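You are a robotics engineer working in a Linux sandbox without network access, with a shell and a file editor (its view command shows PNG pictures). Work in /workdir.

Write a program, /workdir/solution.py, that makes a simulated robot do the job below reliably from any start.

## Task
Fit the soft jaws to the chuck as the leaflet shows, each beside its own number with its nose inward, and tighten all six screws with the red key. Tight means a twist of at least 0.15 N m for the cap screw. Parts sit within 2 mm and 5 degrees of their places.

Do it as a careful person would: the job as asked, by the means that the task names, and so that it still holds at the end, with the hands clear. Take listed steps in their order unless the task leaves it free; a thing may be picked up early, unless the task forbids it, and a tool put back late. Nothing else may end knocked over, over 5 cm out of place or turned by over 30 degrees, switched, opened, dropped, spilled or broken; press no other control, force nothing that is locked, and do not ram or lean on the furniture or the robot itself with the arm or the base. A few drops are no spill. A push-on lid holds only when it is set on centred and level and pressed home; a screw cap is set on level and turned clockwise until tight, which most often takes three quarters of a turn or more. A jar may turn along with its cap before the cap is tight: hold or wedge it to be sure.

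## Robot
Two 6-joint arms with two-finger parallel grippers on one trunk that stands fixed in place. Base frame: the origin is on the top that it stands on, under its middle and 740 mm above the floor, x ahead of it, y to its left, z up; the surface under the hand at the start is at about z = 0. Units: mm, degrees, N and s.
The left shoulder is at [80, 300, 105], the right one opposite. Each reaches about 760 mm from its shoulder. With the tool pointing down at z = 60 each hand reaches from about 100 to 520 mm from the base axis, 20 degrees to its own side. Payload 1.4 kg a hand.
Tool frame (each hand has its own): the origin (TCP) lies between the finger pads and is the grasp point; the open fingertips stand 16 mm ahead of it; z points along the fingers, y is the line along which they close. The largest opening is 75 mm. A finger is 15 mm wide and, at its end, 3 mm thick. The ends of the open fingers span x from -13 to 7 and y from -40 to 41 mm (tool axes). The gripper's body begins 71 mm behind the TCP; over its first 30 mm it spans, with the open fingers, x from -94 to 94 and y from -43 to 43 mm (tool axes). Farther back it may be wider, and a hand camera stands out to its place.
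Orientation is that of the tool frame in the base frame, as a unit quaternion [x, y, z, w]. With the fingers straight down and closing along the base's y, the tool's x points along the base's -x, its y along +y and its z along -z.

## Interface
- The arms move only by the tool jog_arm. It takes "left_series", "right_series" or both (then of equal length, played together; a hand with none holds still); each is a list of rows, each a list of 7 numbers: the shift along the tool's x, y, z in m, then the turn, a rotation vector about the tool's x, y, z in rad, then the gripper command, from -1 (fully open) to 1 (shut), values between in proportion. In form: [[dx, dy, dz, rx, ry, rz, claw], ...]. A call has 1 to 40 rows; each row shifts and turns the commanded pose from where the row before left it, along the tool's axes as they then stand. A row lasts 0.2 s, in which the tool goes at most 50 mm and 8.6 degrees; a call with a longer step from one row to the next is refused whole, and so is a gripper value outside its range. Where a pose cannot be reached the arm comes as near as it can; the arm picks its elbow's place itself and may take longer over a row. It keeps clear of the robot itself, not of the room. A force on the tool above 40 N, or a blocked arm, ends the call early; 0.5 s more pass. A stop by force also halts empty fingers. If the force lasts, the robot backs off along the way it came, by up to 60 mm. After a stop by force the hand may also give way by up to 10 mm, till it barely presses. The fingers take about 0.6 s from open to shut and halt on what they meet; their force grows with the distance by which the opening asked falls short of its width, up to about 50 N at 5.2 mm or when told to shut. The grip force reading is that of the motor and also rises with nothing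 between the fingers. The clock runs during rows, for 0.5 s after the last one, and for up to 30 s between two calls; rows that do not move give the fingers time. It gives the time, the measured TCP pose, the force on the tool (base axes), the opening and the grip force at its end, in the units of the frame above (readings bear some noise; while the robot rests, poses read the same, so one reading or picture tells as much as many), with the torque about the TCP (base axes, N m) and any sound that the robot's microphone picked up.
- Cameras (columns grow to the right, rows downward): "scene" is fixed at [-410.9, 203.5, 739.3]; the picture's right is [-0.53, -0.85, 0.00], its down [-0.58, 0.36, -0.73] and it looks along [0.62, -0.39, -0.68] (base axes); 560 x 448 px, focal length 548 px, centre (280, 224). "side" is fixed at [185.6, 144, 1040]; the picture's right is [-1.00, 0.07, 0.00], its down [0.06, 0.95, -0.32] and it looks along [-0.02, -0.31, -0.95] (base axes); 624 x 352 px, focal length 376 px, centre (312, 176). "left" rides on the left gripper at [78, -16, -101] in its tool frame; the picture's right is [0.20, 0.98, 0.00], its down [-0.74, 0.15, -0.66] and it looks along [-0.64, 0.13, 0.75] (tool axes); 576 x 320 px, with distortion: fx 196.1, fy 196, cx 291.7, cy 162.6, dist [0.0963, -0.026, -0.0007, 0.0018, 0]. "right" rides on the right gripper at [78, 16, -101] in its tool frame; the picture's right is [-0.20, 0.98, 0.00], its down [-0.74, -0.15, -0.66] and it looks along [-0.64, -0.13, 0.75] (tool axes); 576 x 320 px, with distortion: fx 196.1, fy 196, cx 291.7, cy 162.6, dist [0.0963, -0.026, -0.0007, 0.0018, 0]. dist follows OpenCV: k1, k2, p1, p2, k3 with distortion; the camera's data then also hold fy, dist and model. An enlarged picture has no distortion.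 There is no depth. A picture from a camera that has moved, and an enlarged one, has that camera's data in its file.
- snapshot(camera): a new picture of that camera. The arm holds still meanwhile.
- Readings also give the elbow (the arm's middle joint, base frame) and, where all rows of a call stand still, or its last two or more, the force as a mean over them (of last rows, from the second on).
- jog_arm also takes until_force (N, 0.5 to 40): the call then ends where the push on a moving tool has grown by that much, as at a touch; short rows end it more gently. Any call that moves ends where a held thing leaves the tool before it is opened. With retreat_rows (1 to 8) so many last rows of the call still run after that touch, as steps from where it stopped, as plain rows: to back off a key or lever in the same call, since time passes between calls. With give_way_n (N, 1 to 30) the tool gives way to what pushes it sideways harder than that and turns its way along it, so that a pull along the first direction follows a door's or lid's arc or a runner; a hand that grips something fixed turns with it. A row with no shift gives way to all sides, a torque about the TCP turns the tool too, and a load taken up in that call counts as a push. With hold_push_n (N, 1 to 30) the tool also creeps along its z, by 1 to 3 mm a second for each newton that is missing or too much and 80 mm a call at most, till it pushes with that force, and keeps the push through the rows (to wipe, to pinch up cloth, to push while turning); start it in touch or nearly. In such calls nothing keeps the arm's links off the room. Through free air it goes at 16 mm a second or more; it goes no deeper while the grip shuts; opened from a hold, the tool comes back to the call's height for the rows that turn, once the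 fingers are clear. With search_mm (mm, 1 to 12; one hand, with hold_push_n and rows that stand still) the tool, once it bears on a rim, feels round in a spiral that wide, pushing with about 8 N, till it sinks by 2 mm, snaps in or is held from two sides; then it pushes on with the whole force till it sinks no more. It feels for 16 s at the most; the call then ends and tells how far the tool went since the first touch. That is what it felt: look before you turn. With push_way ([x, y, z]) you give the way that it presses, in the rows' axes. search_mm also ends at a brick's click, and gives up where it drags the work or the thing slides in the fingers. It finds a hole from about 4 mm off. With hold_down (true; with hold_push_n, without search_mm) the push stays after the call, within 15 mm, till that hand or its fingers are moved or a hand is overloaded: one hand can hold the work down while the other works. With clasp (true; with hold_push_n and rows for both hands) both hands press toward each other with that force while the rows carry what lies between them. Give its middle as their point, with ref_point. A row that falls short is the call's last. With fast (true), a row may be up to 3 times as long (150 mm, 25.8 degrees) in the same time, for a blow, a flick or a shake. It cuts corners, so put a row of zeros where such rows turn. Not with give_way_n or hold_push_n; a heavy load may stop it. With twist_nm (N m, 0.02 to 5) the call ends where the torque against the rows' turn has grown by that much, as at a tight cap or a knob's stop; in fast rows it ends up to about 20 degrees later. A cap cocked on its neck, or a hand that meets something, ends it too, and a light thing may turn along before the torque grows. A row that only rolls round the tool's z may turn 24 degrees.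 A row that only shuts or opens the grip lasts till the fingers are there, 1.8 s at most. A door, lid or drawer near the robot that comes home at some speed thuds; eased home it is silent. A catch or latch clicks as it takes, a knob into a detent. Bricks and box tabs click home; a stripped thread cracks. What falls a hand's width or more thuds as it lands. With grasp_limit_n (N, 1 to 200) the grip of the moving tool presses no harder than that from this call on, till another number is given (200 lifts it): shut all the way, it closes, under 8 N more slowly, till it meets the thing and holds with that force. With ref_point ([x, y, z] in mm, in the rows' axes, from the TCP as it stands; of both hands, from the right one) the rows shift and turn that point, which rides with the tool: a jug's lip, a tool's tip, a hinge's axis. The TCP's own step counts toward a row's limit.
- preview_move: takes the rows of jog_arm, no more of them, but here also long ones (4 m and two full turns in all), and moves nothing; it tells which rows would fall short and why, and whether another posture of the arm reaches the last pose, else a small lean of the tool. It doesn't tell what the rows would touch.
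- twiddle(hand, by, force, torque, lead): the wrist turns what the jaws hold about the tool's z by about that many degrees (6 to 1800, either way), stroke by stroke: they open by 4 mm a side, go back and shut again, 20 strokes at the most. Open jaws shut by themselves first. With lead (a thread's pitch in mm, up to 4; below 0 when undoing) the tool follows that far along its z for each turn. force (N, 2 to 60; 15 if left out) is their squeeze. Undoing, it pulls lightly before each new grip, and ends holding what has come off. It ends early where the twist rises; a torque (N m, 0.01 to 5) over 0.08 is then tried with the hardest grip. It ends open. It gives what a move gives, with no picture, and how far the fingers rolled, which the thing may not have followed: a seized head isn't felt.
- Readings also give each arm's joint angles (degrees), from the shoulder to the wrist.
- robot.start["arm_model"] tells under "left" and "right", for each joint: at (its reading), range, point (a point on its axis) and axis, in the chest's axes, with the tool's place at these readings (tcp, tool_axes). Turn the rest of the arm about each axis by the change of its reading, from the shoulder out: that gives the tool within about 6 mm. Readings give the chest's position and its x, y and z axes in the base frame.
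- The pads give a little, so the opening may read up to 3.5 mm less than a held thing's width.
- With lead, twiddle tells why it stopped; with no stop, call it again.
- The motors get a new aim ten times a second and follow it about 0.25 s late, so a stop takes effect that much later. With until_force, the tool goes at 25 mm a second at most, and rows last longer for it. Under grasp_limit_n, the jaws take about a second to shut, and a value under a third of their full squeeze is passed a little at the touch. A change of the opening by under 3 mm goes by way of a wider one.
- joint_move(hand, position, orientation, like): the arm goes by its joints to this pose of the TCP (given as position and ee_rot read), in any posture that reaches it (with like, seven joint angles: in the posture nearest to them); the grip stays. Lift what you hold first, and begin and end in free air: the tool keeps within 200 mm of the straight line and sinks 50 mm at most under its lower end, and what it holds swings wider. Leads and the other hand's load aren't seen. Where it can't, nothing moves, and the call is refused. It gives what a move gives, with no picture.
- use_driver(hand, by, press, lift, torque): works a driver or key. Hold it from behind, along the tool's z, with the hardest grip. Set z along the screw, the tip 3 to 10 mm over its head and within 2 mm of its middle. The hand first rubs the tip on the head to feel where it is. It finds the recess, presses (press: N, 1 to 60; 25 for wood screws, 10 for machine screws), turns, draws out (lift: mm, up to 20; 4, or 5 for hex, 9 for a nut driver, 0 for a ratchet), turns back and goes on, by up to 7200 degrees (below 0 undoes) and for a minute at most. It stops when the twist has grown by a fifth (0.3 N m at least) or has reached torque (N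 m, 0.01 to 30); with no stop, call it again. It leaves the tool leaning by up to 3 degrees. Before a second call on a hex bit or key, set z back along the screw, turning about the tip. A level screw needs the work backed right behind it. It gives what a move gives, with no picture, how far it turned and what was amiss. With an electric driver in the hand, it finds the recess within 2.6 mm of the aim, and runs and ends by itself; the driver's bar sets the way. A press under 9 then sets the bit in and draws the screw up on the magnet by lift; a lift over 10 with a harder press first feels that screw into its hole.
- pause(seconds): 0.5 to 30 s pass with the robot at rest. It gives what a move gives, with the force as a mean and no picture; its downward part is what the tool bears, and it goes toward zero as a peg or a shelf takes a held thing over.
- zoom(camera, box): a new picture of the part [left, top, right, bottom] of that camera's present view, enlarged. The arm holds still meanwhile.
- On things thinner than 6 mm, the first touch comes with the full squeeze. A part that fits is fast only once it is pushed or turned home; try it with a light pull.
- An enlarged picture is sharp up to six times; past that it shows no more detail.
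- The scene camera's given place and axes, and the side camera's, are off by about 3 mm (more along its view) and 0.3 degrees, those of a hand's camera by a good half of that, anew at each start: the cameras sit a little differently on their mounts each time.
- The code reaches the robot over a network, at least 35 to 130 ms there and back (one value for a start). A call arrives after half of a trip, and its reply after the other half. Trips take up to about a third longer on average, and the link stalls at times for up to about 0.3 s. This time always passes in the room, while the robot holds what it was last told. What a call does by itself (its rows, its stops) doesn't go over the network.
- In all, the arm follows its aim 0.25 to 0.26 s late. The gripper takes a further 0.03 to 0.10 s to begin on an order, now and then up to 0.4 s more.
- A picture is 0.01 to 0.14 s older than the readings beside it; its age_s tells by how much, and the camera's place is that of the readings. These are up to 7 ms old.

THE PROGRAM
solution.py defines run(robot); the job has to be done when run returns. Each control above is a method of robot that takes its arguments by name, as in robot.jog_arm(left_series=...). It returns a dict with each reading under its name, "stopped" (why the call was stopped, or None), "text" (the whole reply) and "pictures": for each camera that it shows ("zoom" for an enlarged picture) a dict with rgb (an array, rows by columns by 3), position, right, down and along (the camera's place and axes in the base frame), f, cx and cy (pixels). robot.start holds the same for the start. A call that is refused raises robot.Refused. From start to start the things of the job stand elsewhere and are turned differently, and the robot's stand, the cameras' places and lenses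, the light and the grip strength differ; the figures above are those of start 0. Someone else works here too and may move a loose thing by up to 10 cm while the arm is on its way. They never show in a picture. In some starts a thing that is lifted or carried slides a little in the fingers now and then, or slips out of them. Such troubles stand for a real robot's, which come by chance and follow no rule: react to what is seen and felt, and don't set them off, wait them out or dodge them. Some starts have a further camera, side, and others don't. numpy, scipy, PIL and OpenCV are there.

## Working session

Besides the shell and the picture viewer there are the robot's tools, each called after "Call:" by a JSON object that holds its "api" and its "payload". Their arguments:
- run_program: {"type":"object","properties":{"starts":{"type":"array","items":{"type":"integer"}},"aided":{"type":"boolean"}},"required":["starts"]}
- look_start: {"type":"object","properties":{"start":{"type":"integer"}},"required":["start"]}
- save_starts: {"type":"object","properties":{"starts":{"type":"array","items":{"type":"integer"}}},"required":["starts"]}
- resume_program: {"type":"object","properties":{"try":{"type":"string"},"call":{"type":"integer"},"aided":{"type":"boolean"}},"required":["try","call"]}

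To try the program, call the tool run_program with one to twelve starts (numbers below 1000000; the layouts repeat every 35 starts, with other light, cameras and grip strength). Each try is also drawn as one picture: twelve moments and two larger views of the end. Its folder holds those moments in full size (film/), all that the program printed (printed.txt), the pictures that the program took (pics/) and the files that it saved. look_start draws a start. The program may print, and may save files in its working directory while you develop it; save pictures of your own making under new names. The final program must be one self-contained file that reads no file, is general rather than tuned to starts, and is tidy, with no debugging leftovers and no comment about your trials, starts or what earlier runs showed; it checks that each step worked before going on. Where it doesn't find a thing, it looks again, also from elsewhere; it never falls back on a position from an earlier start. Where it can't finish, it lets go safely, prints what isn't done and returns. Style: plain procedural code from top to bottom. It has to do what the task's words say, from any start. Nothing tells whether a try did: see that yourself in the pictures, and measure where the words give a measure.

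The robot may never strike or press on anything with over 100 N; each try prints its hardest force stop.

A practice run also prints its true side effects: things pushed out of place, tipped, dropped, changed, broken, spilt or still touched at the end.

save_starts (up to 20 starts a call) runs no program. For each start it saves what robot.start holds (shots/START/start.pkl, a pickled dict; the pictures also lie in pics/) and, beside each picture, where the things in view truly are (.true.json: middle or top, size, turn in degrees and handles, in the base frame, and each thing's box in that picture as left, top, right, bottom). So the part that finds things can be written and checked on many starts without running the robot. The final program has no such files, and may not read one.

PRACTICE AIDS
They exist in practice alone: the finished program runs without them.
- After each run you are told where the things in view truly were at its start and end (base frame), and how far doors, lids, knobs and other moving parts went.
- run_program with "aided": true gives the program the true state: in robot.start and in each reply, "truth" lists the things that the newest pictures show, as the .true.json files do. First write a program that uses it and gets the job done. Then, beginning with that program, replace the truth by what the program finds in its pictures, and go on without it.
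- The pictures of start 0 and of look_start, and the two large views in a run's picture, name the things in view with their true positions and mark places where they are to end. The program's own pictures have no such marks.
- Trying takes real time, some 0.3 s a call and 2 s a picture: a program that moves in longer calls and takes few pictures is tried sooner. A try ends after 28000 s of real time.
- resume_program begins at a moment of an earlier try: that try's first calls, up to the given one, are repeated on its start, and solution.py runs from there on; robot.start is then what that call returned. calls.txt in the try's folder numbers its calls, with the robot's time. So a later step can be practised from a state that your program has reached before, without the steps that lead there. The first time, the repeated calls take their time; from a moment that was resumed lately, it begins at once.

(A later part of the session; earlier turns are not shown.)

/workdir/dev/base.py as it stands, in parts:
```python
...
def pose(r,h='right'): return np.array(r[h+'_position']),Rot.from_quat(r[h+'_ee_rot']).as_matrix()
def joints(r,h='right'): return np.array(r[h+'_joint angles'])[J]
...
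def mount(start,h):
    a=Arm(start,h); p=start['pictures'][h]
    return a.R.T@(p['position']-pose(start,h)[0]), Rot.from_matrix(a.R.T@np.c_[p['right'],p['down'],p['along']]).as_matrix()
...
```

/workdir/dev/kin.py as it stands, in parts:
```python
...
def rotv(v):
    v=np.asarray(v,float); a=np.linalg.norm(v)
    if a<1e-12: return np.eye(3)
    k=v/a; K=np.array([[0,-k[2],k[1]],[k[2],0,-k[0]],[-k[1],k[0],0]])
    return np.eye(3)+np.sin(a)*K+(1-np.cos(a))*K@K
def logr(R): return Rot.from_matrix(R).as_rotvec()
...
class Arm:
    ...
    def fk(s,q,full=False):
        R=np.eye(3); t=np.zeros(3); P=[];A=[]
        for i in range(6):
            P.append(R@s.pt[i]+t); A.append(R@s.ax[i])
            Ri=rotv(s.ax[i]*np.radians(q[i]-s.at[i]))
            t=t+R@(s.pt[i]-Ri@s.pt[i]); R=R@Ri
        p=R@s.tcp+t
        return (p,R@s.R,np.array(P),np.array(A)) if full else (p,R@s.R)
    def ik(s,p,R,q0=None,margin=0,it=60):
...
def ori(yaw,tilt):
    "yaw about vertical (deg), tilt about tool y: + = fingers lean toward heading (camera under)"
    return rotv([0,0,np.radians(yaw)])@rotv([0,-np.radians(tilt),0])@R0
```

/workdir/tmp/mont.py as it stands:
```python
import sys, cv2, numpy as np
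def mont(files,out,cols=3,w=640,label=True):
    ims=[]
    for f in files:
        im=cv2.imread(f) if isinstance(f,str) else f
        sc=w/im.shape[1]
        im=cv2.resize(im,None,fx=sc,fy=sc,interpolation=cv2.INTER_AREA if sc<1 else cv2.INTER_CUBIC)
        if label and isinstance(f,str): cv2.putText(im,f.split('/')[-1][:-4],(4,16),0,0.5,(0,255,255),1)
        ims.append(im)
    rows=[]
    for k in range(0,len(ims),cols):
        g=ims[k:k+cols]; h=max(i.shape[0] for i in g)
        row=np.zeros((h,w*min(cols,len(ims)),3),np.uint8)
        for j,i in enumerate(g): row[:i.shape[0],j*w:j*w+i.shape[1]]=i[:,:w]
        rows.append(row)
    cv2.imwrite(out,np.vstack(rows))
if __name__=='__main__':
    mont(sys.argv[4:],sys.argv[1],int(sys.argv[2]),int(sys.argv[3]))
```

View /workdir/tmp/a.jpg

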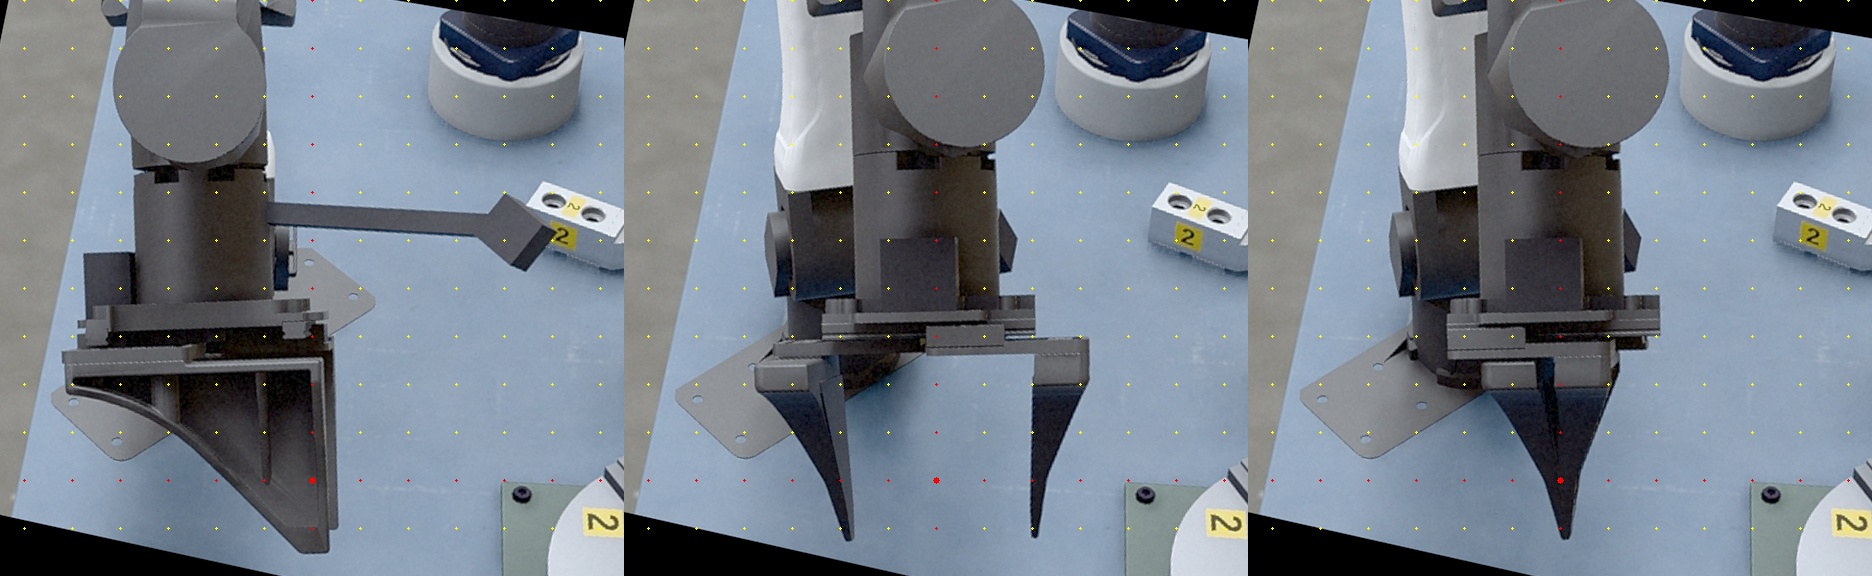

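View /workdir/tmp/b.jpg

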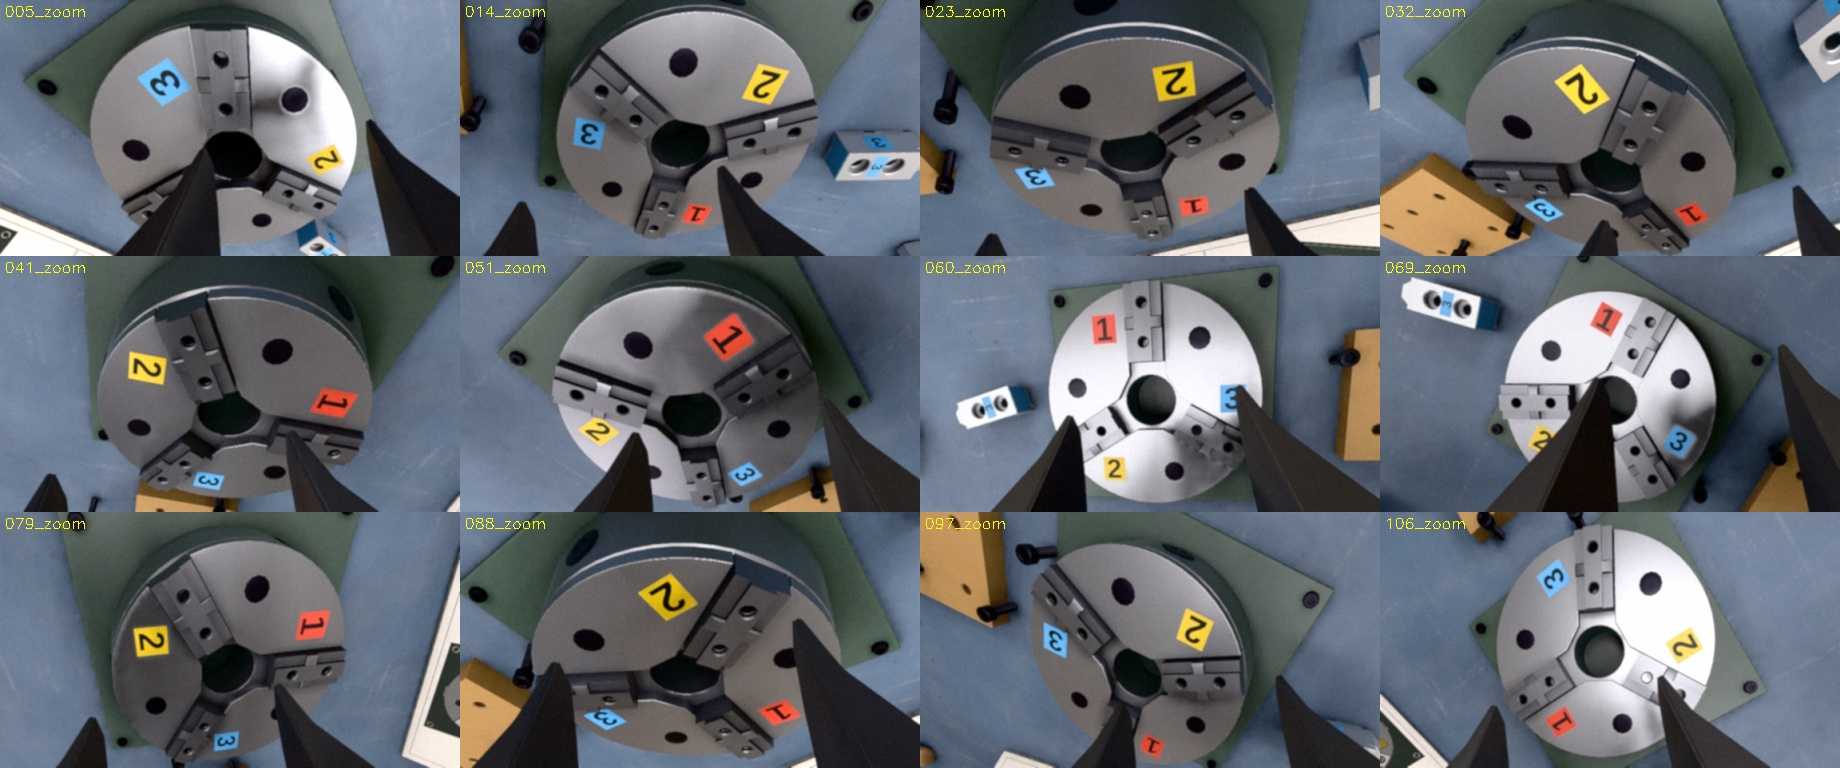

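```bash
cd /workdir; cat > tmp/rect.py <<'E'
import sys; sys.path.insert(0,'dev')
from base import *
import cv2,json
def load(f):
    p=json.load(open(f+'.json')); p={k:np.array(v) if isinstance(v,list) else v for k,v in p.items()}; p['rgb']=cv2.imread(f+'.png')[...,::-1].copy(); return p
def rect(z,o,ex,ey,ra,rb,s,grid=10):
    a=np.arange(*ra,1/s); b=np.arange(rb[1],rb[0],-1/s); A,B=np.meshgrid(a,b)
    P=np.array(o)+A[...,None]*np.array(ex)+B[...,None]*np.array(ey); v=P-z['position']; d=v@z['along']
    im=cv2.remap(z['rgb'][...,::-1].copy(),(z['cx']+z['f']*(v@z['right'])/d).astype('f4'),(z['cy']+z['f']*(v@z['down'])/d).astype('f4'),cv2.INTER_CUBIC)
    if grid:
      for x in range(-300,300,grid):
        for y in range(-300,300,grid): cv2.circle(im,(int((x-ra[0])*s),int((rb[1]-y)*s)),1,(0,255,255) if x%50 and y%50 else (0,0,255),-1)
    return im
if __name__=='__main__':
    z=load('runs/005_start3/pics/003_zoom'); c=np.sqrt(.5)
    cv2.imwrite('tmp/a.jpg',rect(z,[422.9+.85,-210.6-.85,49],[c,c,0],[-c,c,0],(-105,105),(-105,105),5))
E
python3 tmp/rect.py
```

```text
(no output)
```

View /workdir/tmp/a.jpg

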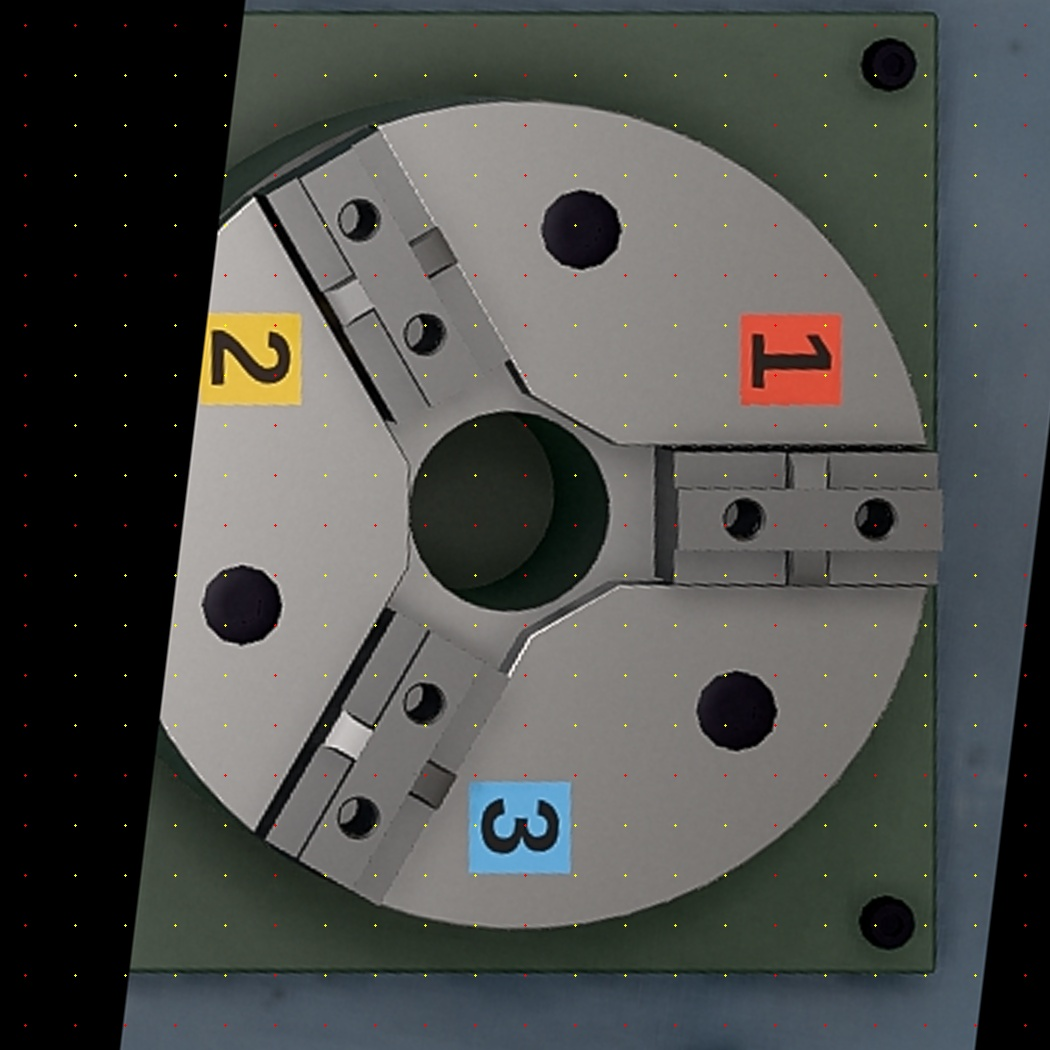

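```bash
cd /workdir; cat > dev/vis.py <<'E'
import numpy as np, cv2
from kin import *
def frame(p=(0,0,0),R=np.eye(3)):
    T=np.eye(4);T[:3,:3]=R;T[:3,3]=p;return T
def inv(T): return frame(-T[:3,:3].T@T[:3,3],T[:3,:3].T)
def app(T,P): return np.asarray(P,float)@T[:3,:3].T+T[:3,3]
def step6(v): return frame(v[:3],rotv(v[3:]))
def diff6(A,B):
    D=inv(A)@B; return np.r_[D[:3,3],logr(D[:3,:3])]
def pix(pic,X):
    return np.stack([pic['cx']-.5+pic['f']*X[...,0]/X[...,2],pic['cy']-.5+pic['f']*X[...,1]/X[...,2]],-1)
DARK=(-.33,-.34,-.33);LIGHT=(.33,.34,.33);ANY=(0,0,0)
HUE=[(1,-.7,-.3),(.5,.5,-1),(-1,.2,.8)]
def ring(c,r,w,n=24,a0=0,a1=360):
    a=np.radians(a0+(a1-a0)*(np.arange(n)+.5)/n); N=np.c_[np.cos(a),np.sin(a),0*a]
    return np.c_[np.array(c)+r*N,-N[:,1],N[:,0],0*a,N,np.tile(w,(n,1))]
def seg(a,b,out,w,n=6):
    a,b=np.array(a,float),np.array(b,float); t=(np.arange(n)[:,None]+1)/(n+1)
    return np.c_[a+(b-a)*t,np.tile(np.r_[(b-a)/np.linalg.norm(b-a),out,w],(n,1))]
def poly(pts,z,w,n=6):
    out=[]
    for a,b in zip(pts,pts[1:]+pts[:1]):
        d=np.array([b[1]-a[1],a[0]-b[0],0.]); out.append(seg((*a,z),(*b,z),d/np.linalg.norm(d),w,n))
    return np.vstack(out)
def box(x,y,z,hx,hy,w,n=6): return poly([(x-hx,y-hy),(x+hx,y-hy),(x+hx,y+hy),(x-hx,y+hy)],z,w,n)
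def sample(img,U):
    sh=U.shape[:-1]; U=U.reshape(sh[0],-1,2).astype('f4')
    return cv2.remap(img,U[...,0],U[...,1],cv2.INTER_LINEAR,borderMode=cv2.BORDER_REPLICATE).reshape(*sh,-1)
def lay(pic,T,M):
    X=app(T,M[:,:3]); ok=X[:,2]>20; X[~ok,2]=20; u=pix(pic,X)
    t=pix(pic,X+.05*M[:,3:6]@T[:3,:3].T)-u; o=pix(pic,X+.05*M[:,6:9]@T[:3,:3].T)-u
    n=np.c_[t[:,1],-t[:,0]]; n/=np.linalg.norm(n,axis=1)[:,None]+1e-12; n*=np.where((n*o).sum(1)<0,-1,1)[:,None]
    h,w=pic['rgb'].shape[:2]
    ok&=(u[:,0]>3)&(u[:,0]<w-4)&(u[:,1]>3)&(u[:,1]<h-4)
    if 'hidden' in pic: ok[ok]&=pic['hidden'][u[ok,1].astype(int),u[ok,0].astype(int)]==0
    return X,u,n,ok
def smooth(pic):
    if 'img' not in pic: pic['img']=cv2.GaussianBlur(pic['rgb'].astype('f4'),(0,0),1.0)
    return pic['img']
def probe(pic,u,n,W,reach):
    s=np.arange(-int(reach*2)-3,int(reach*2)+4)/2
    t=np.c_[-n[:,1],n[:,0]]
    U=u[:,None]+s[None,:,None]*n[:,None]; img=smooth(pic)
    prof=(sample(img,U)+sample(img,U+1.5*t[:,None])+sample(img,U-1.5*t[:,None]))/3
    g=(prof[:,:-4]-prof[:,4:])/2; s=s[2:-2]
    g=np.where(np.abs(W).sum(1)[:,None]>0,np.einsum('nkc,nc->nk',g,W),np.linalg.norm(g,axis=2)/1.7)
    peak=(g[:,1:-1]>=g[:,:-2])&(g[:,1:-1]>g[:,2:])
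    k=np.argmax(np.where(peak,np.sqrt(np.maximum(g[:,1:-1],0))*(1-.5*(s[1:-1]/(reach+.5))**2),-1),axis=1)+1
    i=np.arange(len(u)); a,b,c=g[i,k-1],g[i,k],g[i,k+1]
    return s[k]+.25*(a-c)/np.minimum(a-2*b+c,-1e-6)*peak[i,k-1], b*peak[i,k-1]
def fit(pics,T0,model,sig=(50,50,50,30,30,30),reaches=(10,6,4,2.5,2.5),weak=1.5,start=None):
    T=(T0 if start is None else start).copy(); info=np.diag(1/np.r_[sig[:3],np.radians(sig[3:])]**2)
    for reach in reaches:
        M=model(T) if callable(model) else model; obs=[]; seen=0
        for pic in pics:
            X,u,n,ok=lay(pic,T,M); idx=np.nonzero(ok)[0]; seen+=len(idx)
            if not len(idx): continue
            d,g=probe(pic,u[ok],n[ok],M[ok,9:],reach); k=g>weak
            obs.append((pic,M[idx[k],:3],u[ok][k]+d[k,None]*n[ok][k],n[ok][k],np.minimum(g[k]/(4*weak),1),idx[k]))
        if sum(len(o[1]) for o in obs)<6: return dict(T=T,good=0,n=0,sd=np.full(6,99.),rms=9,obs=obs)
        for it in range(4):
            H=info.copy(); b=-info@diff6(T0,T); res=[]
            for pic,P,q,n,w,_ in obs:
                X=app(T,P); r=((q-pix(pic,X))*n).sum(1)
                gx=(pic['f']/X[:,2:]*np.c_[n,-(n*X[:,:2]).sum(1)/X[:,2]])@T[:3,:3]
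                Jm=np.c_[gx,np.cross(P,gx)]; w=w/(1+(r/(reach*(.6 if it<1 else .3)))**2)**2/1.0
                H+=Jm.T@(Jm*w[:,None]); b+=Jm.T@(w*r); res.append(r)
            T=T@step6(np.linalg.solve(H,b))
    r=np.concatenate(res); sd=np.sqrt(np.diag(np.linalg.inv(H))); sd[3:]=np.degrees(sd[3:]); k=np.abs(r)<1.2
    return dict(T=T,good=k.sum()/max(seen,1),n=k.sum(),sd=sd,rms=np.sqrt(np.mean(r[k]**2)) if k.any() else 9,obs=obs,H=H)
def draw(pic,T,M,im=None,s=1,col=(0,255,0)):
    if im is None: im=cv2.resize(pic['rgb'][...,::-1],None,fx=s,fy=s,interpolation=cv2.INTER_CUBIC)
    X,u,n,ok=lay(pic,T,M(T) if callable(M) else M)
    for a in u[ok]: cv2.circle(im,(int(((a[0]+.5)*s-.5)*16),int(((a[1]+.5)*s-.5)*16)),12,col,-1,cv2.LINE_AA,4)
    return im
def polar(r,a,z=0): return np.array([r*np.cos(np.radians(a)),r*np.sin(np.radians(a)),z])
def chuck_model(rl=62.5,al=30,rd=58.4,ad=78,zd=0.3,ri=42.3,ro=68.3,zt=8,rr=82.5,hl=10,wl=9,dd=8,dh=4.2,zr=0):
    M=[]
    for k in range(3):
        M+=[box(*polar(rl,al+120*k),hl,wl,HUE[k]),ring(polar(rd,ad+120*k,zd),dd,DARK)]
        M+=[ring(polar(r,120*k,zt),dh,DARK,10) for r in (ri,ro)]
        M+=[ring((0,0,zr),rr,ANY,14,120*k+14,120*k+106)]
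    return np.vstack(M)
def coarse(pic,T,M,span,turns=(0,),axis=(0,0,1),lifts=(0,)):
    "best image shift (and turn about the model's axis) by oriented gradients"
    k=max(1,span/16); img=cv2.GaussianBlur(pic['rgb'].astype('f4'),(0,0),k)
    gx,gy=cv2.Sobel(img,-1,1,0)*k/8,cv2.Sobel(img,-1,0,1)*k/8
    if 'hidden' in pic: gx[pic['hidden']>0]=0; gy[pic['hidden']>0]=0
    s=np.arange(-span,span+.1,k*1.0); S=np.stack(np.meshgrid(s,s),-1).reshape(-1,2); best=(-1e9,T)
    for a in turns:
      for dz in lifts:
        Ta=T@frame(R=rotv(np.radians(a)*np.array(axis))); Ta[:3,3]*=1+dz; m=M(Ta) if callable(M) else M
        X,u,n,_=lay({q:pic[q] for q in ('f','cx','cy','rgb')},Ta,m); U=u[:,None]+S[None]
        g=-(sample(gx,U)*n[:,0,None,None]+sample(gy,U)*n[:,1,None,None]); W=m[:,9:]
        g=np.where(np.abs(W).sum(1)[:,None]>0,np.einsum('nkc,nc->nk',g,W),np.linalg.norm(g,axis=2)/3.4)
        h,w=img.shape[:2]; g*=(U[...,0]>0)&(U[...,0]<w-1)&(U[...,1]>0)&(U[...,1]<h-1)
        sc=np.tanh(g/6).mean(0); j=np.argmax(sc)
        if sc[j]>best[0]:
            c=X.mean(0); v=c/np.linalg.norm(c); q=c+np.r_[S[j]*c[2]/pic['f'],0]; q/=np.linalg.norm(q)
            best=(sc[j],frame(R=rotv(np.cross(v,q)))@Ta)
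    return best
E
cat > tmp/cal.py <<'E'
import sys; sys.path.insert(0,'dev')
from base import *
from vis import *
from mont import mont
start,data=pickle.load(open('runs/007_start5/data.pkl','rb'))
TC=frame(*mount(start,'right')); W=frame([388,-247,49.5],rotv([0,0,np.pi/4])); M=chuck_model()
out=[];ims=[];t0=time.time()
for pc,Rc,r,z in data:
    Tt=frame(*pose(r)); T0=inv(Tt@TC)@W
    sc,T1=coarse(z,T0,M,50,(-6,-3,0,3,6))
    f=fit([z],T1,M); true=W@inv(f['T'])@inv(TC); d=diff6(Tt,true)
    print(joints(r).round(0),'%.2f good %.2f rms %.2f'%(sc,f['good'],f['rms']),(true[:3,3]-Tt[:3,3]).round(1),np.degrees(logr(true[:3,:3]@Tt[:3,:3].T)).round(1))
    out.append((joints(r),Tt,f['T'],f['good'],frame(pc,Rc),z)); ims.append(draw(z,f['T'],M))
print(time.time()-t0)
pickle.dump(out,open('tmp/cal5.pkl','wb')); mont(ims[::8],'tmp/a.jpg',3,576)
E
python3 tmp/cal.py
```

```text
[  12.    8.   99.   77.   94. -111.] 0.74 good 0.62 rms 0.58 [-1.5 -3.1 -8.5] [ 1.2  1.8 -3.8]
[   3.    8.   91.   76.   78. -104.] 0.87 good 0.73 rms 0.57 [-2.3 -1.  -8.4] [ 1.6  2.5 -3.2]
[ 40.  -9. 123.  66. 124. -89.] 0.74 good 0.77 rms 0.60 [ -0.8  -6.9 -11. ] [ 0.6  0.5 -3.1]
[ 40.  14. 104.  64. 127. -75.] 0.71 good 0.83 rms 0.56 [ -0.3  -6.5 -10.4] [ 0.8  0.4 -3. ]
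[  3.  11.  82.  80.  85. -69.] 0.81 good 0.70 rms 0.59 [-3.7  2.9 -8.3] [ 1.6  2.1 -3.5]
[ 23.  11.  94.  69. 106. -63.] 0.84 good 0.77 rms 0.61 [-2.5 -1.5 -9.6] [ 1.   1.7 -3.3]
[ 25.   6.  98.  79.  99. -61.] 0.86 good 0.73 rms 0.61 [-3.3 -1.3 -8.6] [ 0.3  0.9 -3.7]
[ 20.  -6. 101.  78. 108. -56.] 0.90 good 0.69 rms 0.60 [ -4.8   1.7 -11.7] [ 1.2  0.8 -3. ]
[ -4. -19. 109.  68.  77. -49.] 0.75 good 0.69 rms 0.54 [ -3.    6.6 -10.9] [ 2.6  2.1 -2.6]
[ 12.  -3.  98.  75.  94. -42.] 0.85 good 0.70 rms 0.60 [-3.9  2.8 -9.9] [ 1.6  1.4 -3.4]
[ 10.   6.  92.  79.  86. -22.] 0.76 good 0.62 rms 0.53 [-1.6  5.1 -7.1] [ 0.9  1.5 -3.4]
[ 25.   2.  93.  80.  92. -16.] 0.80 good 0.60 rms 0.57 [-3.1  1.8 -8.2] [ 0.4  2.  -3.5]
[ 25.  -5. 104.  64.  95.  -7.] 0.74 good 0.67 rms 0.64 [-2.9  2.7 -9.4] [ 1.1  2.3 -2.8]
[22.  5. 94. 71. 90.  6.] 0.78 good 0.61 rms 0.57 [-1.9  2.7 -7.6] [ 0.7  2.  -2.9]
[  7.  -3. 101.  69.  92.   8.] 0.84 good 0.67 rms 0.57 [-0.2  5.5 -8.2] [ 2.1  1.7 -2.9]
[ 28.   8.  84.  79. 100.  32.] 0.83 good 0.61 rms 0.60 [ 0.2  1.9 -8.4] [ 0.7  1.8 -3.5]
[ 26.   0.  91.  84. 110.  48.] 0.89 good 0.69 rms 0.66 [ 0.7  3.4 -9.1] [ 1.   1.2 -2.9]
[ 15. -14. 109.  66. 101.  57.] 0.88 good 0.73 rms 0.64 [ 2.1  3.3 -9.7] [ 2.1  1.6 -2.4]
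[-13.  30.  81.  76.  57.  67.] 0.81 good 0.80 rms 0.58 [11.6  2.  -1.7] [ 2.   3.3 -3.1]
[-5. 16. 90. 83. 76. 78.] 0.84 good 0.74 rms 0.58 [ 9.1  2.  -3.9] [ 1.4  2.  -4. ]
[13. 19. 79. 80. 96. 79.] 0.87 good 0.69 rms 0.57 [ 5.9  3.1 -6.5] [ 0.9  1.9 -3.7]
[ 25. -11. 104.  72. 107.  88.] 0.84 good 0.69 rms 0.62 [ 3.4  2.2 -8.9] [ 1.3  1.7 -3. ]
[-18.  29.  73.  84.  59. 101.] 0.73 good 0.72 rms 0.60 [10.7 -0.4 -3.8] [ 2.2  2.9 -3.3]
[ 20.  -7. 110.  72. 108. 105.] 0.73 good 0.67 rms 0.56 [ 5.8  1.2 -8.3] [ 1.1  1.3 -3.6]
[-14.  -1. 108.  63.  62. 113.] 0.93 good 0.83 rms 0.56 [ 7.3  0.7 -5.6] [ 2.8  2.8 -2.9]
[ 11. -10. 109.  70.  91. 102.] 0.71 good 0.74 rms 0.64 [ 4.5  0.6 -7.5] [ 1.6  2.  -3.5]
[ -7. -12. 114.  59.  78.  98.] 0.94 good 0.85 rms 0.58 [ 5.6  2.2 -6.5] [ 2.8  2.1 -3. ]
[  8.   0. 103.  60.  94.  88.] 0.91 good 0.75 rms 0.60 [ 5.6  2.7 -8. ] [ 1.5  2.2 -3.3]
[-11.  22.  77.  78.  59.  80.] 0.82 good 0.77 rms 0.58 [ 9.   1.8 -2.5] [ 2.2  3.2 -3.2]
[-13.  10. 101.  76.  63.  68.] 0.84 good 0.72 rms 0.53 [ 8.8  3.4 -2.8] [ 2.2  2.4 -3.4]
[ 14.  -3. 106.  70. 104.  67.] 0.69 good 0.63 rms 0.63 [ 3.1  2.9 -8. ] [ 1.2  1.3 -3.3]
[12.  2. 91. 68. 89. 50.] 0.86 good 0.68 rms 0.56 [ 1.6  3.7 -7.6] [ 1.8  2.2 -2.8]
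[  1.  -3. 100.  73.  85.  32.] 0.86 good 0.69 rms 0.60 [ 2.9  5.6 -6.6] [ 2.3  1.9 -3.2]
[ 6.  6. 93. 72. 76. 23.] 0.83 good 0.66 rms 0.57 [ 1.4  5.2 -4.9] [ 1.7  2.6 -2.8]
[-0.  2. 97. 66. 80.  7.] 0.84 good 0.72 rms 0.58 [ 0.8  6.  -6.6] [ 2.1  2.1 -3.1]
[ 5. 12. 87. 74. 88.  4.] 0.87 good 0.74 rms 0.57 [ 0.3  5.3 -5.8] [ 1.5  2.  -3.6]
[ 14. -11. 114.  62.  95. -10.] 0.76 good 0.65 rms 0.60 [ -2.    3.1 -10.5] [ 2.   1.6 -3. ]
[ 16.  17.  87.  80.  86. -16.] 0.82 good 0.65 rms 0.63 [ 0.   3.1 -5.3] [ 0.1  1.5 -3.8]
[ -8.  12.  89.  71.  74. -32.] 0.74 good 0.72 rms 0.62 [-0.7  7.2 -5.6] [ 2.3  2.4 -3.2]
[  6.   9.  93.  69.  77. -47.] 0.82 good 0.74 rms 0.57 [-3.1  2.6 -7.2] [ 1.5  2.6 -3.4]
[ 32.  -4. 112.  65. 107. -50.] 0.81 good 0.69 rms 0.58 [ -3.4  -2.5 -11.9] [ 0.5  1.3 -3.5]
[ 36.  11. 105.  77. 124. -60.] 0.78 good 0.75 rms 0.63 [-0.3 -4.2 -7.9] [ 0.2  0.2 -3.7]
[-10.   2. 106.  72.  63. -62.] 0.59 good 0.62 rms 0.61 [-0.6  6.2 -4.2] [ 1.7  2.8 -3.1]
[ 22.  -6. 104.  78. 107. -68.] 0.78 good 0.62 rms 0.53 [-1.8 -0.6 -8.6] [ 0.7  1.9 -3.6]
[ 40.  10.  96.  76. 123. -74.] 0.83 good 0.86 rms 0.60 [ -1.4  -5.9 -10.3] [ 0.6  0.3 -3.2]
[ 31.   2. 110.  61. 118. -86.] 0.71 good 0.85 rms 0.63 [ -1.   -4.3 -11. ] [ 1.1  1.2 -2.8]
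[ 10. -14. 106.  75.  89. -95.] 0.80 good 0.74 rms 0.60 [ -2.2   0.5 -10.8] [ 1.6  2.6 -3.1]
[  15.   -9.  114.   61.   98. -106.] 0.79 good 0.74 rms 0.61 [ -2.5  -3.  -11.6] [ 1.6  1.6 -3.2]
11.173017263412476
```

View /workdir/tmp/a.jpg

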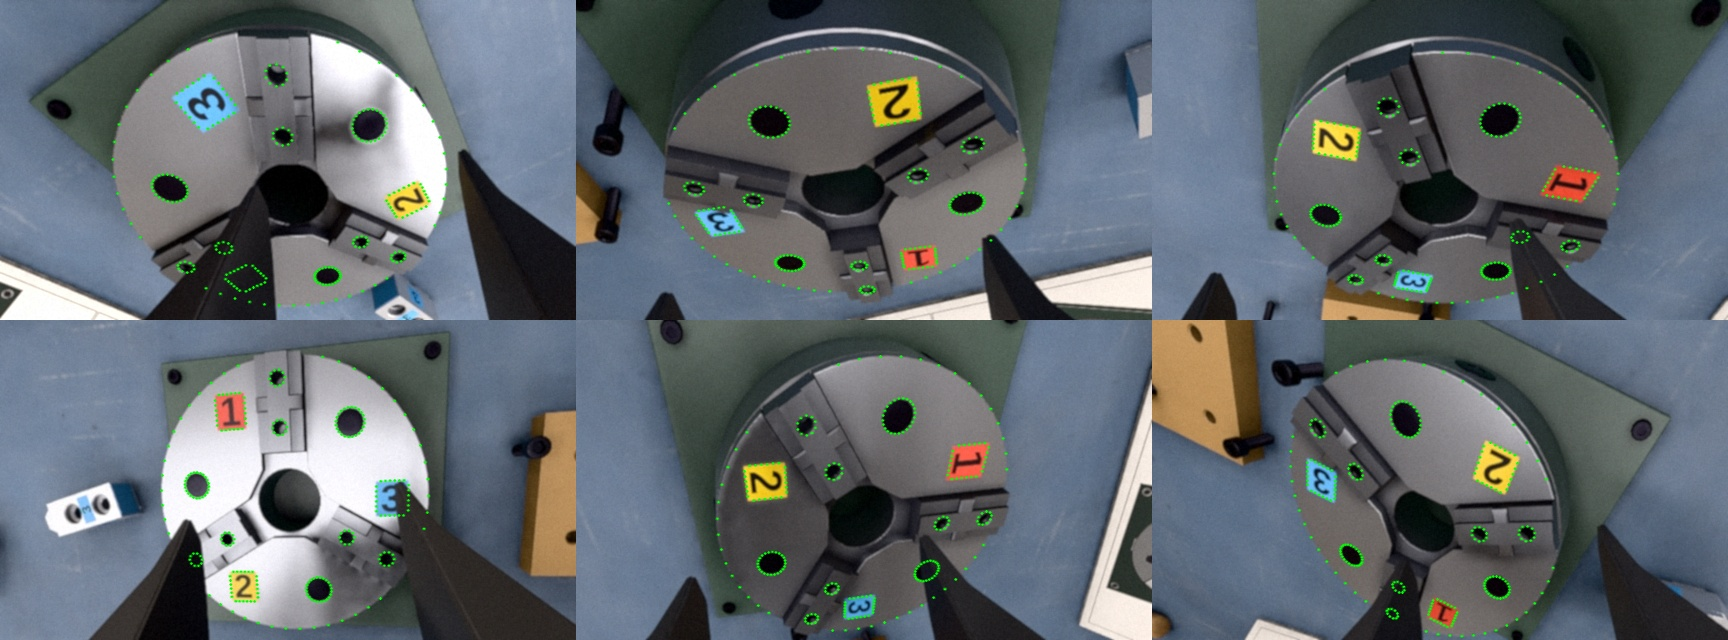

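```bash
cd /workdir; cat > dev/ba.py <<'E'
from vis import *
from scipy.optimize import least_squares
def bundle(views,maker,par,free,rounds=3,reaches=(4,2.5,2.5),verbose=True):
    "views: list of [pics,T]; maker(**par) -> model array or callable; refines shape parameters"
    par=dict(par)
    def get(p,T):
        M=maker(**p); return M(T) if callable(M) else M
    for rd in range(rounds):
        H=np.eye(len(free))*1e-2; b=np.zeros(len(free)); rr=[];gg=[]
        for v in views:
            f=fit(v[0],v[1],maker(**par),reaches=reaches); T=v[1]=f['T']; gg.append(f['good'])
            M=get(par,T); Ms=[get({**par,k:par[k]+.01},T) for k in free]
            Js=[];Jp=[];R=[];Wt=[]
            for pic,P,q,n,w,idx in f['obs']:
                P=M[idx,:3]; X=app(T,P); r=((q-pix(pic,X))*n).sum(1)
                gx=(pic['f']/X[:,2:]*np.c_[n,-(n*X[:,:2]).sum(1)/X[:,2]])@T[:3,:3]
                Jp.append(np.c_[gx,np.cross(P,gx)]); Js.append(np.array([((m[idx,:3]-P)*gx).sum(1)/.01 for m in Ms]).T); R.append(r); Wt.append(w/(1+(r/1.2)**2)**2)
            Js,Jp,R,Wt=np.vstack(Js),np.vstack(Jp),np.concatenate(R),np.concatenate(Wt)
            A=np.linalg.inv(Jp.T@(Jp*Wt[:,None])+1e-6*np.eye(6)); B=Js.T@(Jp*Wt[:,None])
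            H+=Js.T@(Js*Wt[:,None])-B@A@B.T; b+=Js.T@(Wt*R)-B@A@(Jp.T@(Wt*R)); rr.append(f['rms'])
        d=np.linalg.solve(H,b)
        for k,x in zip(free,d): par[k]+=x
        if verbose: print('rms %.2f good %.2f'%(np.mean(rr),np.mean(gg)),{k:round(float(par[k]),2) for k in free})
    print('sd',np.sqrt(np.diag(np.linalg.inv(H))).round(2))
    return par
E
cat > tmp/cal2.py <<'E'
import sys; sys.path.insert(0,'dev')
from base import *
from ba import *
out=pickle.load(open('tmp/cal5.pkl','rb'))
views=[[[o[5]],o[2]] for o in out]
par=dict(rl=62.5,al=30,rd=58.4,ad=78,zd=0.3,ri=42.3,ro=68.3,zt=8,rr=82.5,hl=10,wl=9,dd=8,dh=4.2,zr=0)
par=bundle(views,chuck_model,par,[k for k in par if k not in('rl',)],rounds=6)
pickle.dump([(o[0],o[1],v[1],o[3],o[4],o[5]) for o,v in zip(out,views)],open('tmp/cal5b.pkl','wb'))
E
python3 tmp/cal2.py
cat > tmp/cal3.py <<'E'
import sys; sys.path.insert(0,'dev')
from base import *
from vis import *
from scipy.optimize import least_squares
start,data=pickle.load(open('runs/007_start5/data.pkl','rb'))
out=pickle.load(open('tmp/cal5b.pkl','rb')); arm=Arm(start,'right')
TC=frame(*mount(start,'right')); W0=frame([388,-247,49.5],rotv([0,0,np.pi/4]))
def grav(q):
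    p,R,P,A=arm.fk(q,True)
    ms=[(1.2,(P[1]+P[2])/2,2),(1.0,(P[2]+P[3])/2,3),(.45,(P[3]+P[4])/2,4),(.4,P[5],5),(.7,p+R@[-44,0,-80],6)]
    return np.array([sum(m*A[j]@np.cross(c-P[j],[0,0,-9.81])/1000 for m,c,n in ms if j<n) for j in range(6)])
Q=[arm.ik(o[1][:3,3],o[1][:3,:3],o[0])[0] for o in out]; G=[grav(q) for q in Q]
D=[np.sign(Q[i]-Q[i-1]) if i else np.zeros(6) for i in range(len(Q))]
print(np.array(G).mean(0),np.array(G).std(0))
def run(use):
    def res(x):
        W=W0@step6([x[0],x[1],x[2],0,0,x[3]*.01745]); C=TC@step6(np.r_[x[4:7],np.radians(x[7:10])]); r=[]
        for o,q,g,d in zip(out,Q,G,D):
            qq=q+x[10:16]+use[0]*x[16:22]*g+use[1]*x[22:28]*d+use[2]*x[28:34]*np.tanh(g/.05)+use[3]*x[34:40]*(q-[0,0,90,70,90,0])/100
            e=diff6(frame(*arm.fk(qq)),W@inv(o[2])@inv(C)); r+=[*e[:3]/.4,*np.degrees(e[3:])/.15]
        return np.r_[r,x[:4]/[5,5,1,.5],x[4:7]/1.5,x[7:10]/.2,x[10:]/2]
    s=least_squares(res,np.zeros(40)); r=s.fun[:len(out)*6].reshape(-1,6)*[.4,.4,.4,.15,.15,.15]
    print(use,'rms',r.std(0),'\n W',s.x[:4],'cam',s.x[4:10],'\n off',s.x[10:16],*[(n,s.x[16+6*i:22+6*i]) for i,n in enumerate(['grav','dir','sgn','gain']) if use[i]])
for use in [(0,0,0,0),(1,0,0,0),(1,1,0,0),(1,1,1,0),(1,1,1,1)]: run(use)
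print('cmd-read',np.array([arm.ik(o[4][:3,3],o[4][:3,:3],o[0])[0]-q for o,q in zip(out,Q)]).std(0), np.array([(arm.ik(o[4][:3,3],o[4][:3,:3],o[0])[0]-q)*d for o,q,d in zip(out,Q,D)]).mean(0))
E
python3 tmp/cal3.py
```

```text
rms 0.59 good 0.71 {'al': 30.0, 'rd': 58.48, 'ad': 77.99, 'zd': -0.15, 'ri': 42.37, 'ro': 68.56, 'zt': 7.98, 'rr': 82.9, 'hl': 10.15, 'wl': 9.11, 'dd': 7.6, 'dh': 3.75, 'zr': -0.48}
rms 0.40 good 0.91 {'al': 30.0, 'rd': 58.49, 'ad': 77.99, 'zd': -0.2, 'ri': 42.41, 'ro': 68.63, 'zt': 8.01, 'rr': 83.04, 'hl': 10.18, 'wl': 9.13, 'dd': 7.57, 'dh': 3.59, 'zr': -0.73}
rms 0.35 good 0.92 {'al': 30.0, 'rd': 58.5, 'ad': 77.99, 'zd': -0.21, 'ri': 42.42, 'ro': 68.65, 'zt': 8.03, 'rr': 83.07, 'hl': 10.18, 'wl': 9.13, 'dd': 7.57, 'dh': 3.52, 'zr': -0.79}
rms 0.34 good 0.92 {'al': 30.0, 'rd': 58.5, 'ad': 77.99, 'zd': -0.21, 'ri': 42.43, 'ro': 68.65, 'zt': 8.03, 'rr': 83.07, 'hl': 10.18, 'wl': 9.14, 'dd': 7.57, 'dh': 3.49, 'zr': -0.8}
rms 0.33 good 0.92 {'al': 30.0, 'rd': 58.5, 'ad': 77.99, 'zd': -0.21, 'ri': 42.43, 'ro': 68.65, 'zt': 8.02, 'rr': 83.07, 'hl': 10.18, 'wl': 9.14, 'dd': 7.57, 'dh': 3.48, 'zr': -0.8}
rms 0.33 good 0.92 {'al': 30.0, 'rd': 58.5, 'ad': 77.99, 'zd': -0.21, 'ri': 42.43, 'ro': 68.65, 'zt': 8.02, 'rr': 83.07, 'hl': 10.18, 'wl': 9.14, 'dd': 7.57, 'dh': 3.47, 'zr': -0.8}
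sd [0.02 0.02 0.02 0.03 0.03 0.03 0.03 0.02 0.01 0.01 0.01 0.01 0.04]
[ 0.    5.71  5.31  0.27 -0.02  0.  ] [0.   1.4  0.23 0.23 0.22 0.  ]
(0, 0, 0, 0) rms [0.6  0.7  0.39 0.17 0.14 0.17] 
 W [-8.12  7.1   8.84 -0.03] cam [ 2.06  0.61 -2.86  0.11 -0.06 -0.11] 
 off [-0.44 -0.18  0.24  1.87 -1.39  3.22]
(1, 0, 0, 0) rms [0.56 0.59 0.39 0.17 0.15 0.16] 
 W [-7.63  6.69  6.53 -0.03] cam [ 2.04  0.21 -2.41  0.09 -0.04 -0.1 ] 
 off [-0.45 -0.1   0.82  1.3  -1.39  3.2 ] ('grav', array([ 0.  ,  0.  , -0.06,  0.64, -0.24,  0.04]))
(1, 1, 0, 0) rms [0.5  0.55 0.38 0.17 0.15 0.13] 
 W [-7.15  6.42  6.77 -0.03] cam [ 2.03  0.31 -2.59  0.09 -0.04 -0.1 ] 
 off [-0.44  0.12  0.68  1.32 -1.39  3.21] ('grav', array([ 0.  , -0.01, -0.06,  0.61, -0.29,  0.03])) ('dir', array([-0.07,  0.03,  0.04,  0.02, -0.01, -0.03]))
(1, 1, 1, 0) rms [0.49 0.52 0.39 0.16 0.14 0.13] 
 W [-7.25  6.49  6.56 -0.03] cam [ 1.99  0.39 -2.65  0.07 -0.05 -0.1 ] 
 off [-0.43  0.05  0.42  1.23 -1.39  3.23] ('grav', array([ 0.  , -0.01, -0.07,  0.34, -0.54,  0.03])) ('dir', array([-0.07,  0.04,  0.04,  0.02, -0.  , -0.03])) ('sgn', array([-0.  ,  0.05,  0.42,  0.14,  0.07,  0.62]))
(1, 1, 1, 1) rms [0.45 0.38 0.38 0.17 0.14 0.13] 
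 W [-7.13  6.27  4.58 -0.02] cam [ 1.86 -0.4  -1.86  0.08 -0.05 -0.1 ] 
 off [-0.49  0.21  0.11  0.94 -1.38  3.21] ('grav', array([-0.  , -0.07,  0.07,  0.55,  0.19,  0.01])) ('dir', array([-0.09,  0.02,  0.  , -0.  , -0.02, -0.02])) ('sgn', array([0.  , 0.21, 0.11, 0.12, 0.06, 0.29])) ('gain', array([0.51, 1.59, 1.03, 1.66, 0.91, 0.02]))
cmd-read [0.26 0.32 0.36 0.27 0.32 0.29] [0.21 0.28 0.28 0.17 0.29 0.22]
```

```bash
cd /workdir; cat > tmp/k2.py <<'E'
import sys; sys.path.insert(0,'dev')
from kin import *
import pickle
d=pickle.load(open('shots/0/start.pkl','rb')); a=Arm(d,'right')
for z in (197,180):
  print('z',z)
  for al in (10,20,30,40,50,60):
    out=[]
    for r in (200,250,300,350,400,440,480):
        q=np.array([0,0,90,90-al,90,0]); best=None
        ok=[]
        for yaw in range(0,181,5):
            q,e=a.ik(np.array([60+r,-300,z]),ori(yaw,al),q,margin=3)
            if e<0.1: ok.append(yaw)
        out.append('%3d-%3d'%(min(ok),max(ok)) if ok else '   -   ')
    print(al,out)
print('key pick: min tilt by radial and heading')
for r in (480,520,560,600,640,675):
    print(r,[next((t for t in range(0,95,5) if a.ik(np.array([60+r,-300,111]),ori(y,t),margin=2)[1]<.1),None) for y in (0,30,45,60)])
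print('screw pick')
for r in (440,480,520,560,600,640):
    print(r,[next((t for t in range(0,95,5) if a.ik(np.array([60+r,-300,40]),ori(y,t),margin=2)[1]<.1),None) for y in (0,30,45,60,90,110)],[next((t for t in range(0,-95,-5) if a.ik(np.array([60+r,-300,40]),ori(y,t),margin=2)[1]<.1),None) for y in (100,110,120,130)])
E
python3 tmp/k2.py
```

```text
z 197
10 ['  0- 20', '  0- 35', '  0- 30', '   -   ', '   -   ', '   -   ', '   -   ']
20 ['  0- 50', '  0- 60', '  0- 60', '  0- 55', '  0- 40', '  0-  0', '   -   ']
30 ['  0- 55', '  0- 65', '  0- 65', '  0- 65', '  0- 60', '  0- 50', '  0- 35']
40 ['  0- 55', '  0- 65', '  0- 70', '  0- 70', '  0- 65', '  0- 60', '  0- 55']
50 ['  0- 55', '  0- 65', '  0- 65', '  0- 70', '  0- 70', '  0- 65', '  0- 60']
60 ['  0- 50', '  0- 60', '  0- 65', '  0- 70', '  0- 70', '  0- 70', '  0- 65']
z 180
10 ['  0- 55', '  0- 65', '  0- 65', '  0- 40', '   -   ', '   -   ', '   -   ']
20 ['  0- 65', '  0- 70', '  0- 75', '  0- 65', '  0- 55', '  0- 35', '   -   ']
30 ['  0- 65', '  0- 70', '  0- 75', '  0- 70', '  0- 65', '  0- 60', '  0- 45']
40 ['  0- 60', '  0- 70', '  0- 75', '  0- 70', '  0- 70', '  0- 65', '  0- 60']
50 ['  0- 55', '  0- 65', '  0- 70', '  0- 70', '  0- 70', '  0- 70', '  0- 65']
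60 ['  0- 50', '  0- 60', '  0- 70', '  0- 70', '  0- 70', '  0- 70', '  0- 70']
key pick: min tilt by radial and heading
480 [15, 15, 20, 20]
520 [25, 25, 30, 35]
560 [30, 35, 40, 50]
600 [40, 45, 50, 70]
640 [50, 55, 65, 80]
675 [55, 65, 75, None]
screw pick
440 [0, 0, 0, 0, 0, 0] [0, 0, 0, None]
480 [10, 5, 5, 5, 0, 0] [0, 0, 0, None]
520 [15, 15, 20, 20, None, None] [-35, -10, -5, None]
560 [25, 25, 30, 40, None, None] [None, -50, -20, None]
600 [35, 40, 45, 60, None, None] [None, None, -45, None]
640 [45, 50, 55, 75, None, None] [None, None, None, None]
```

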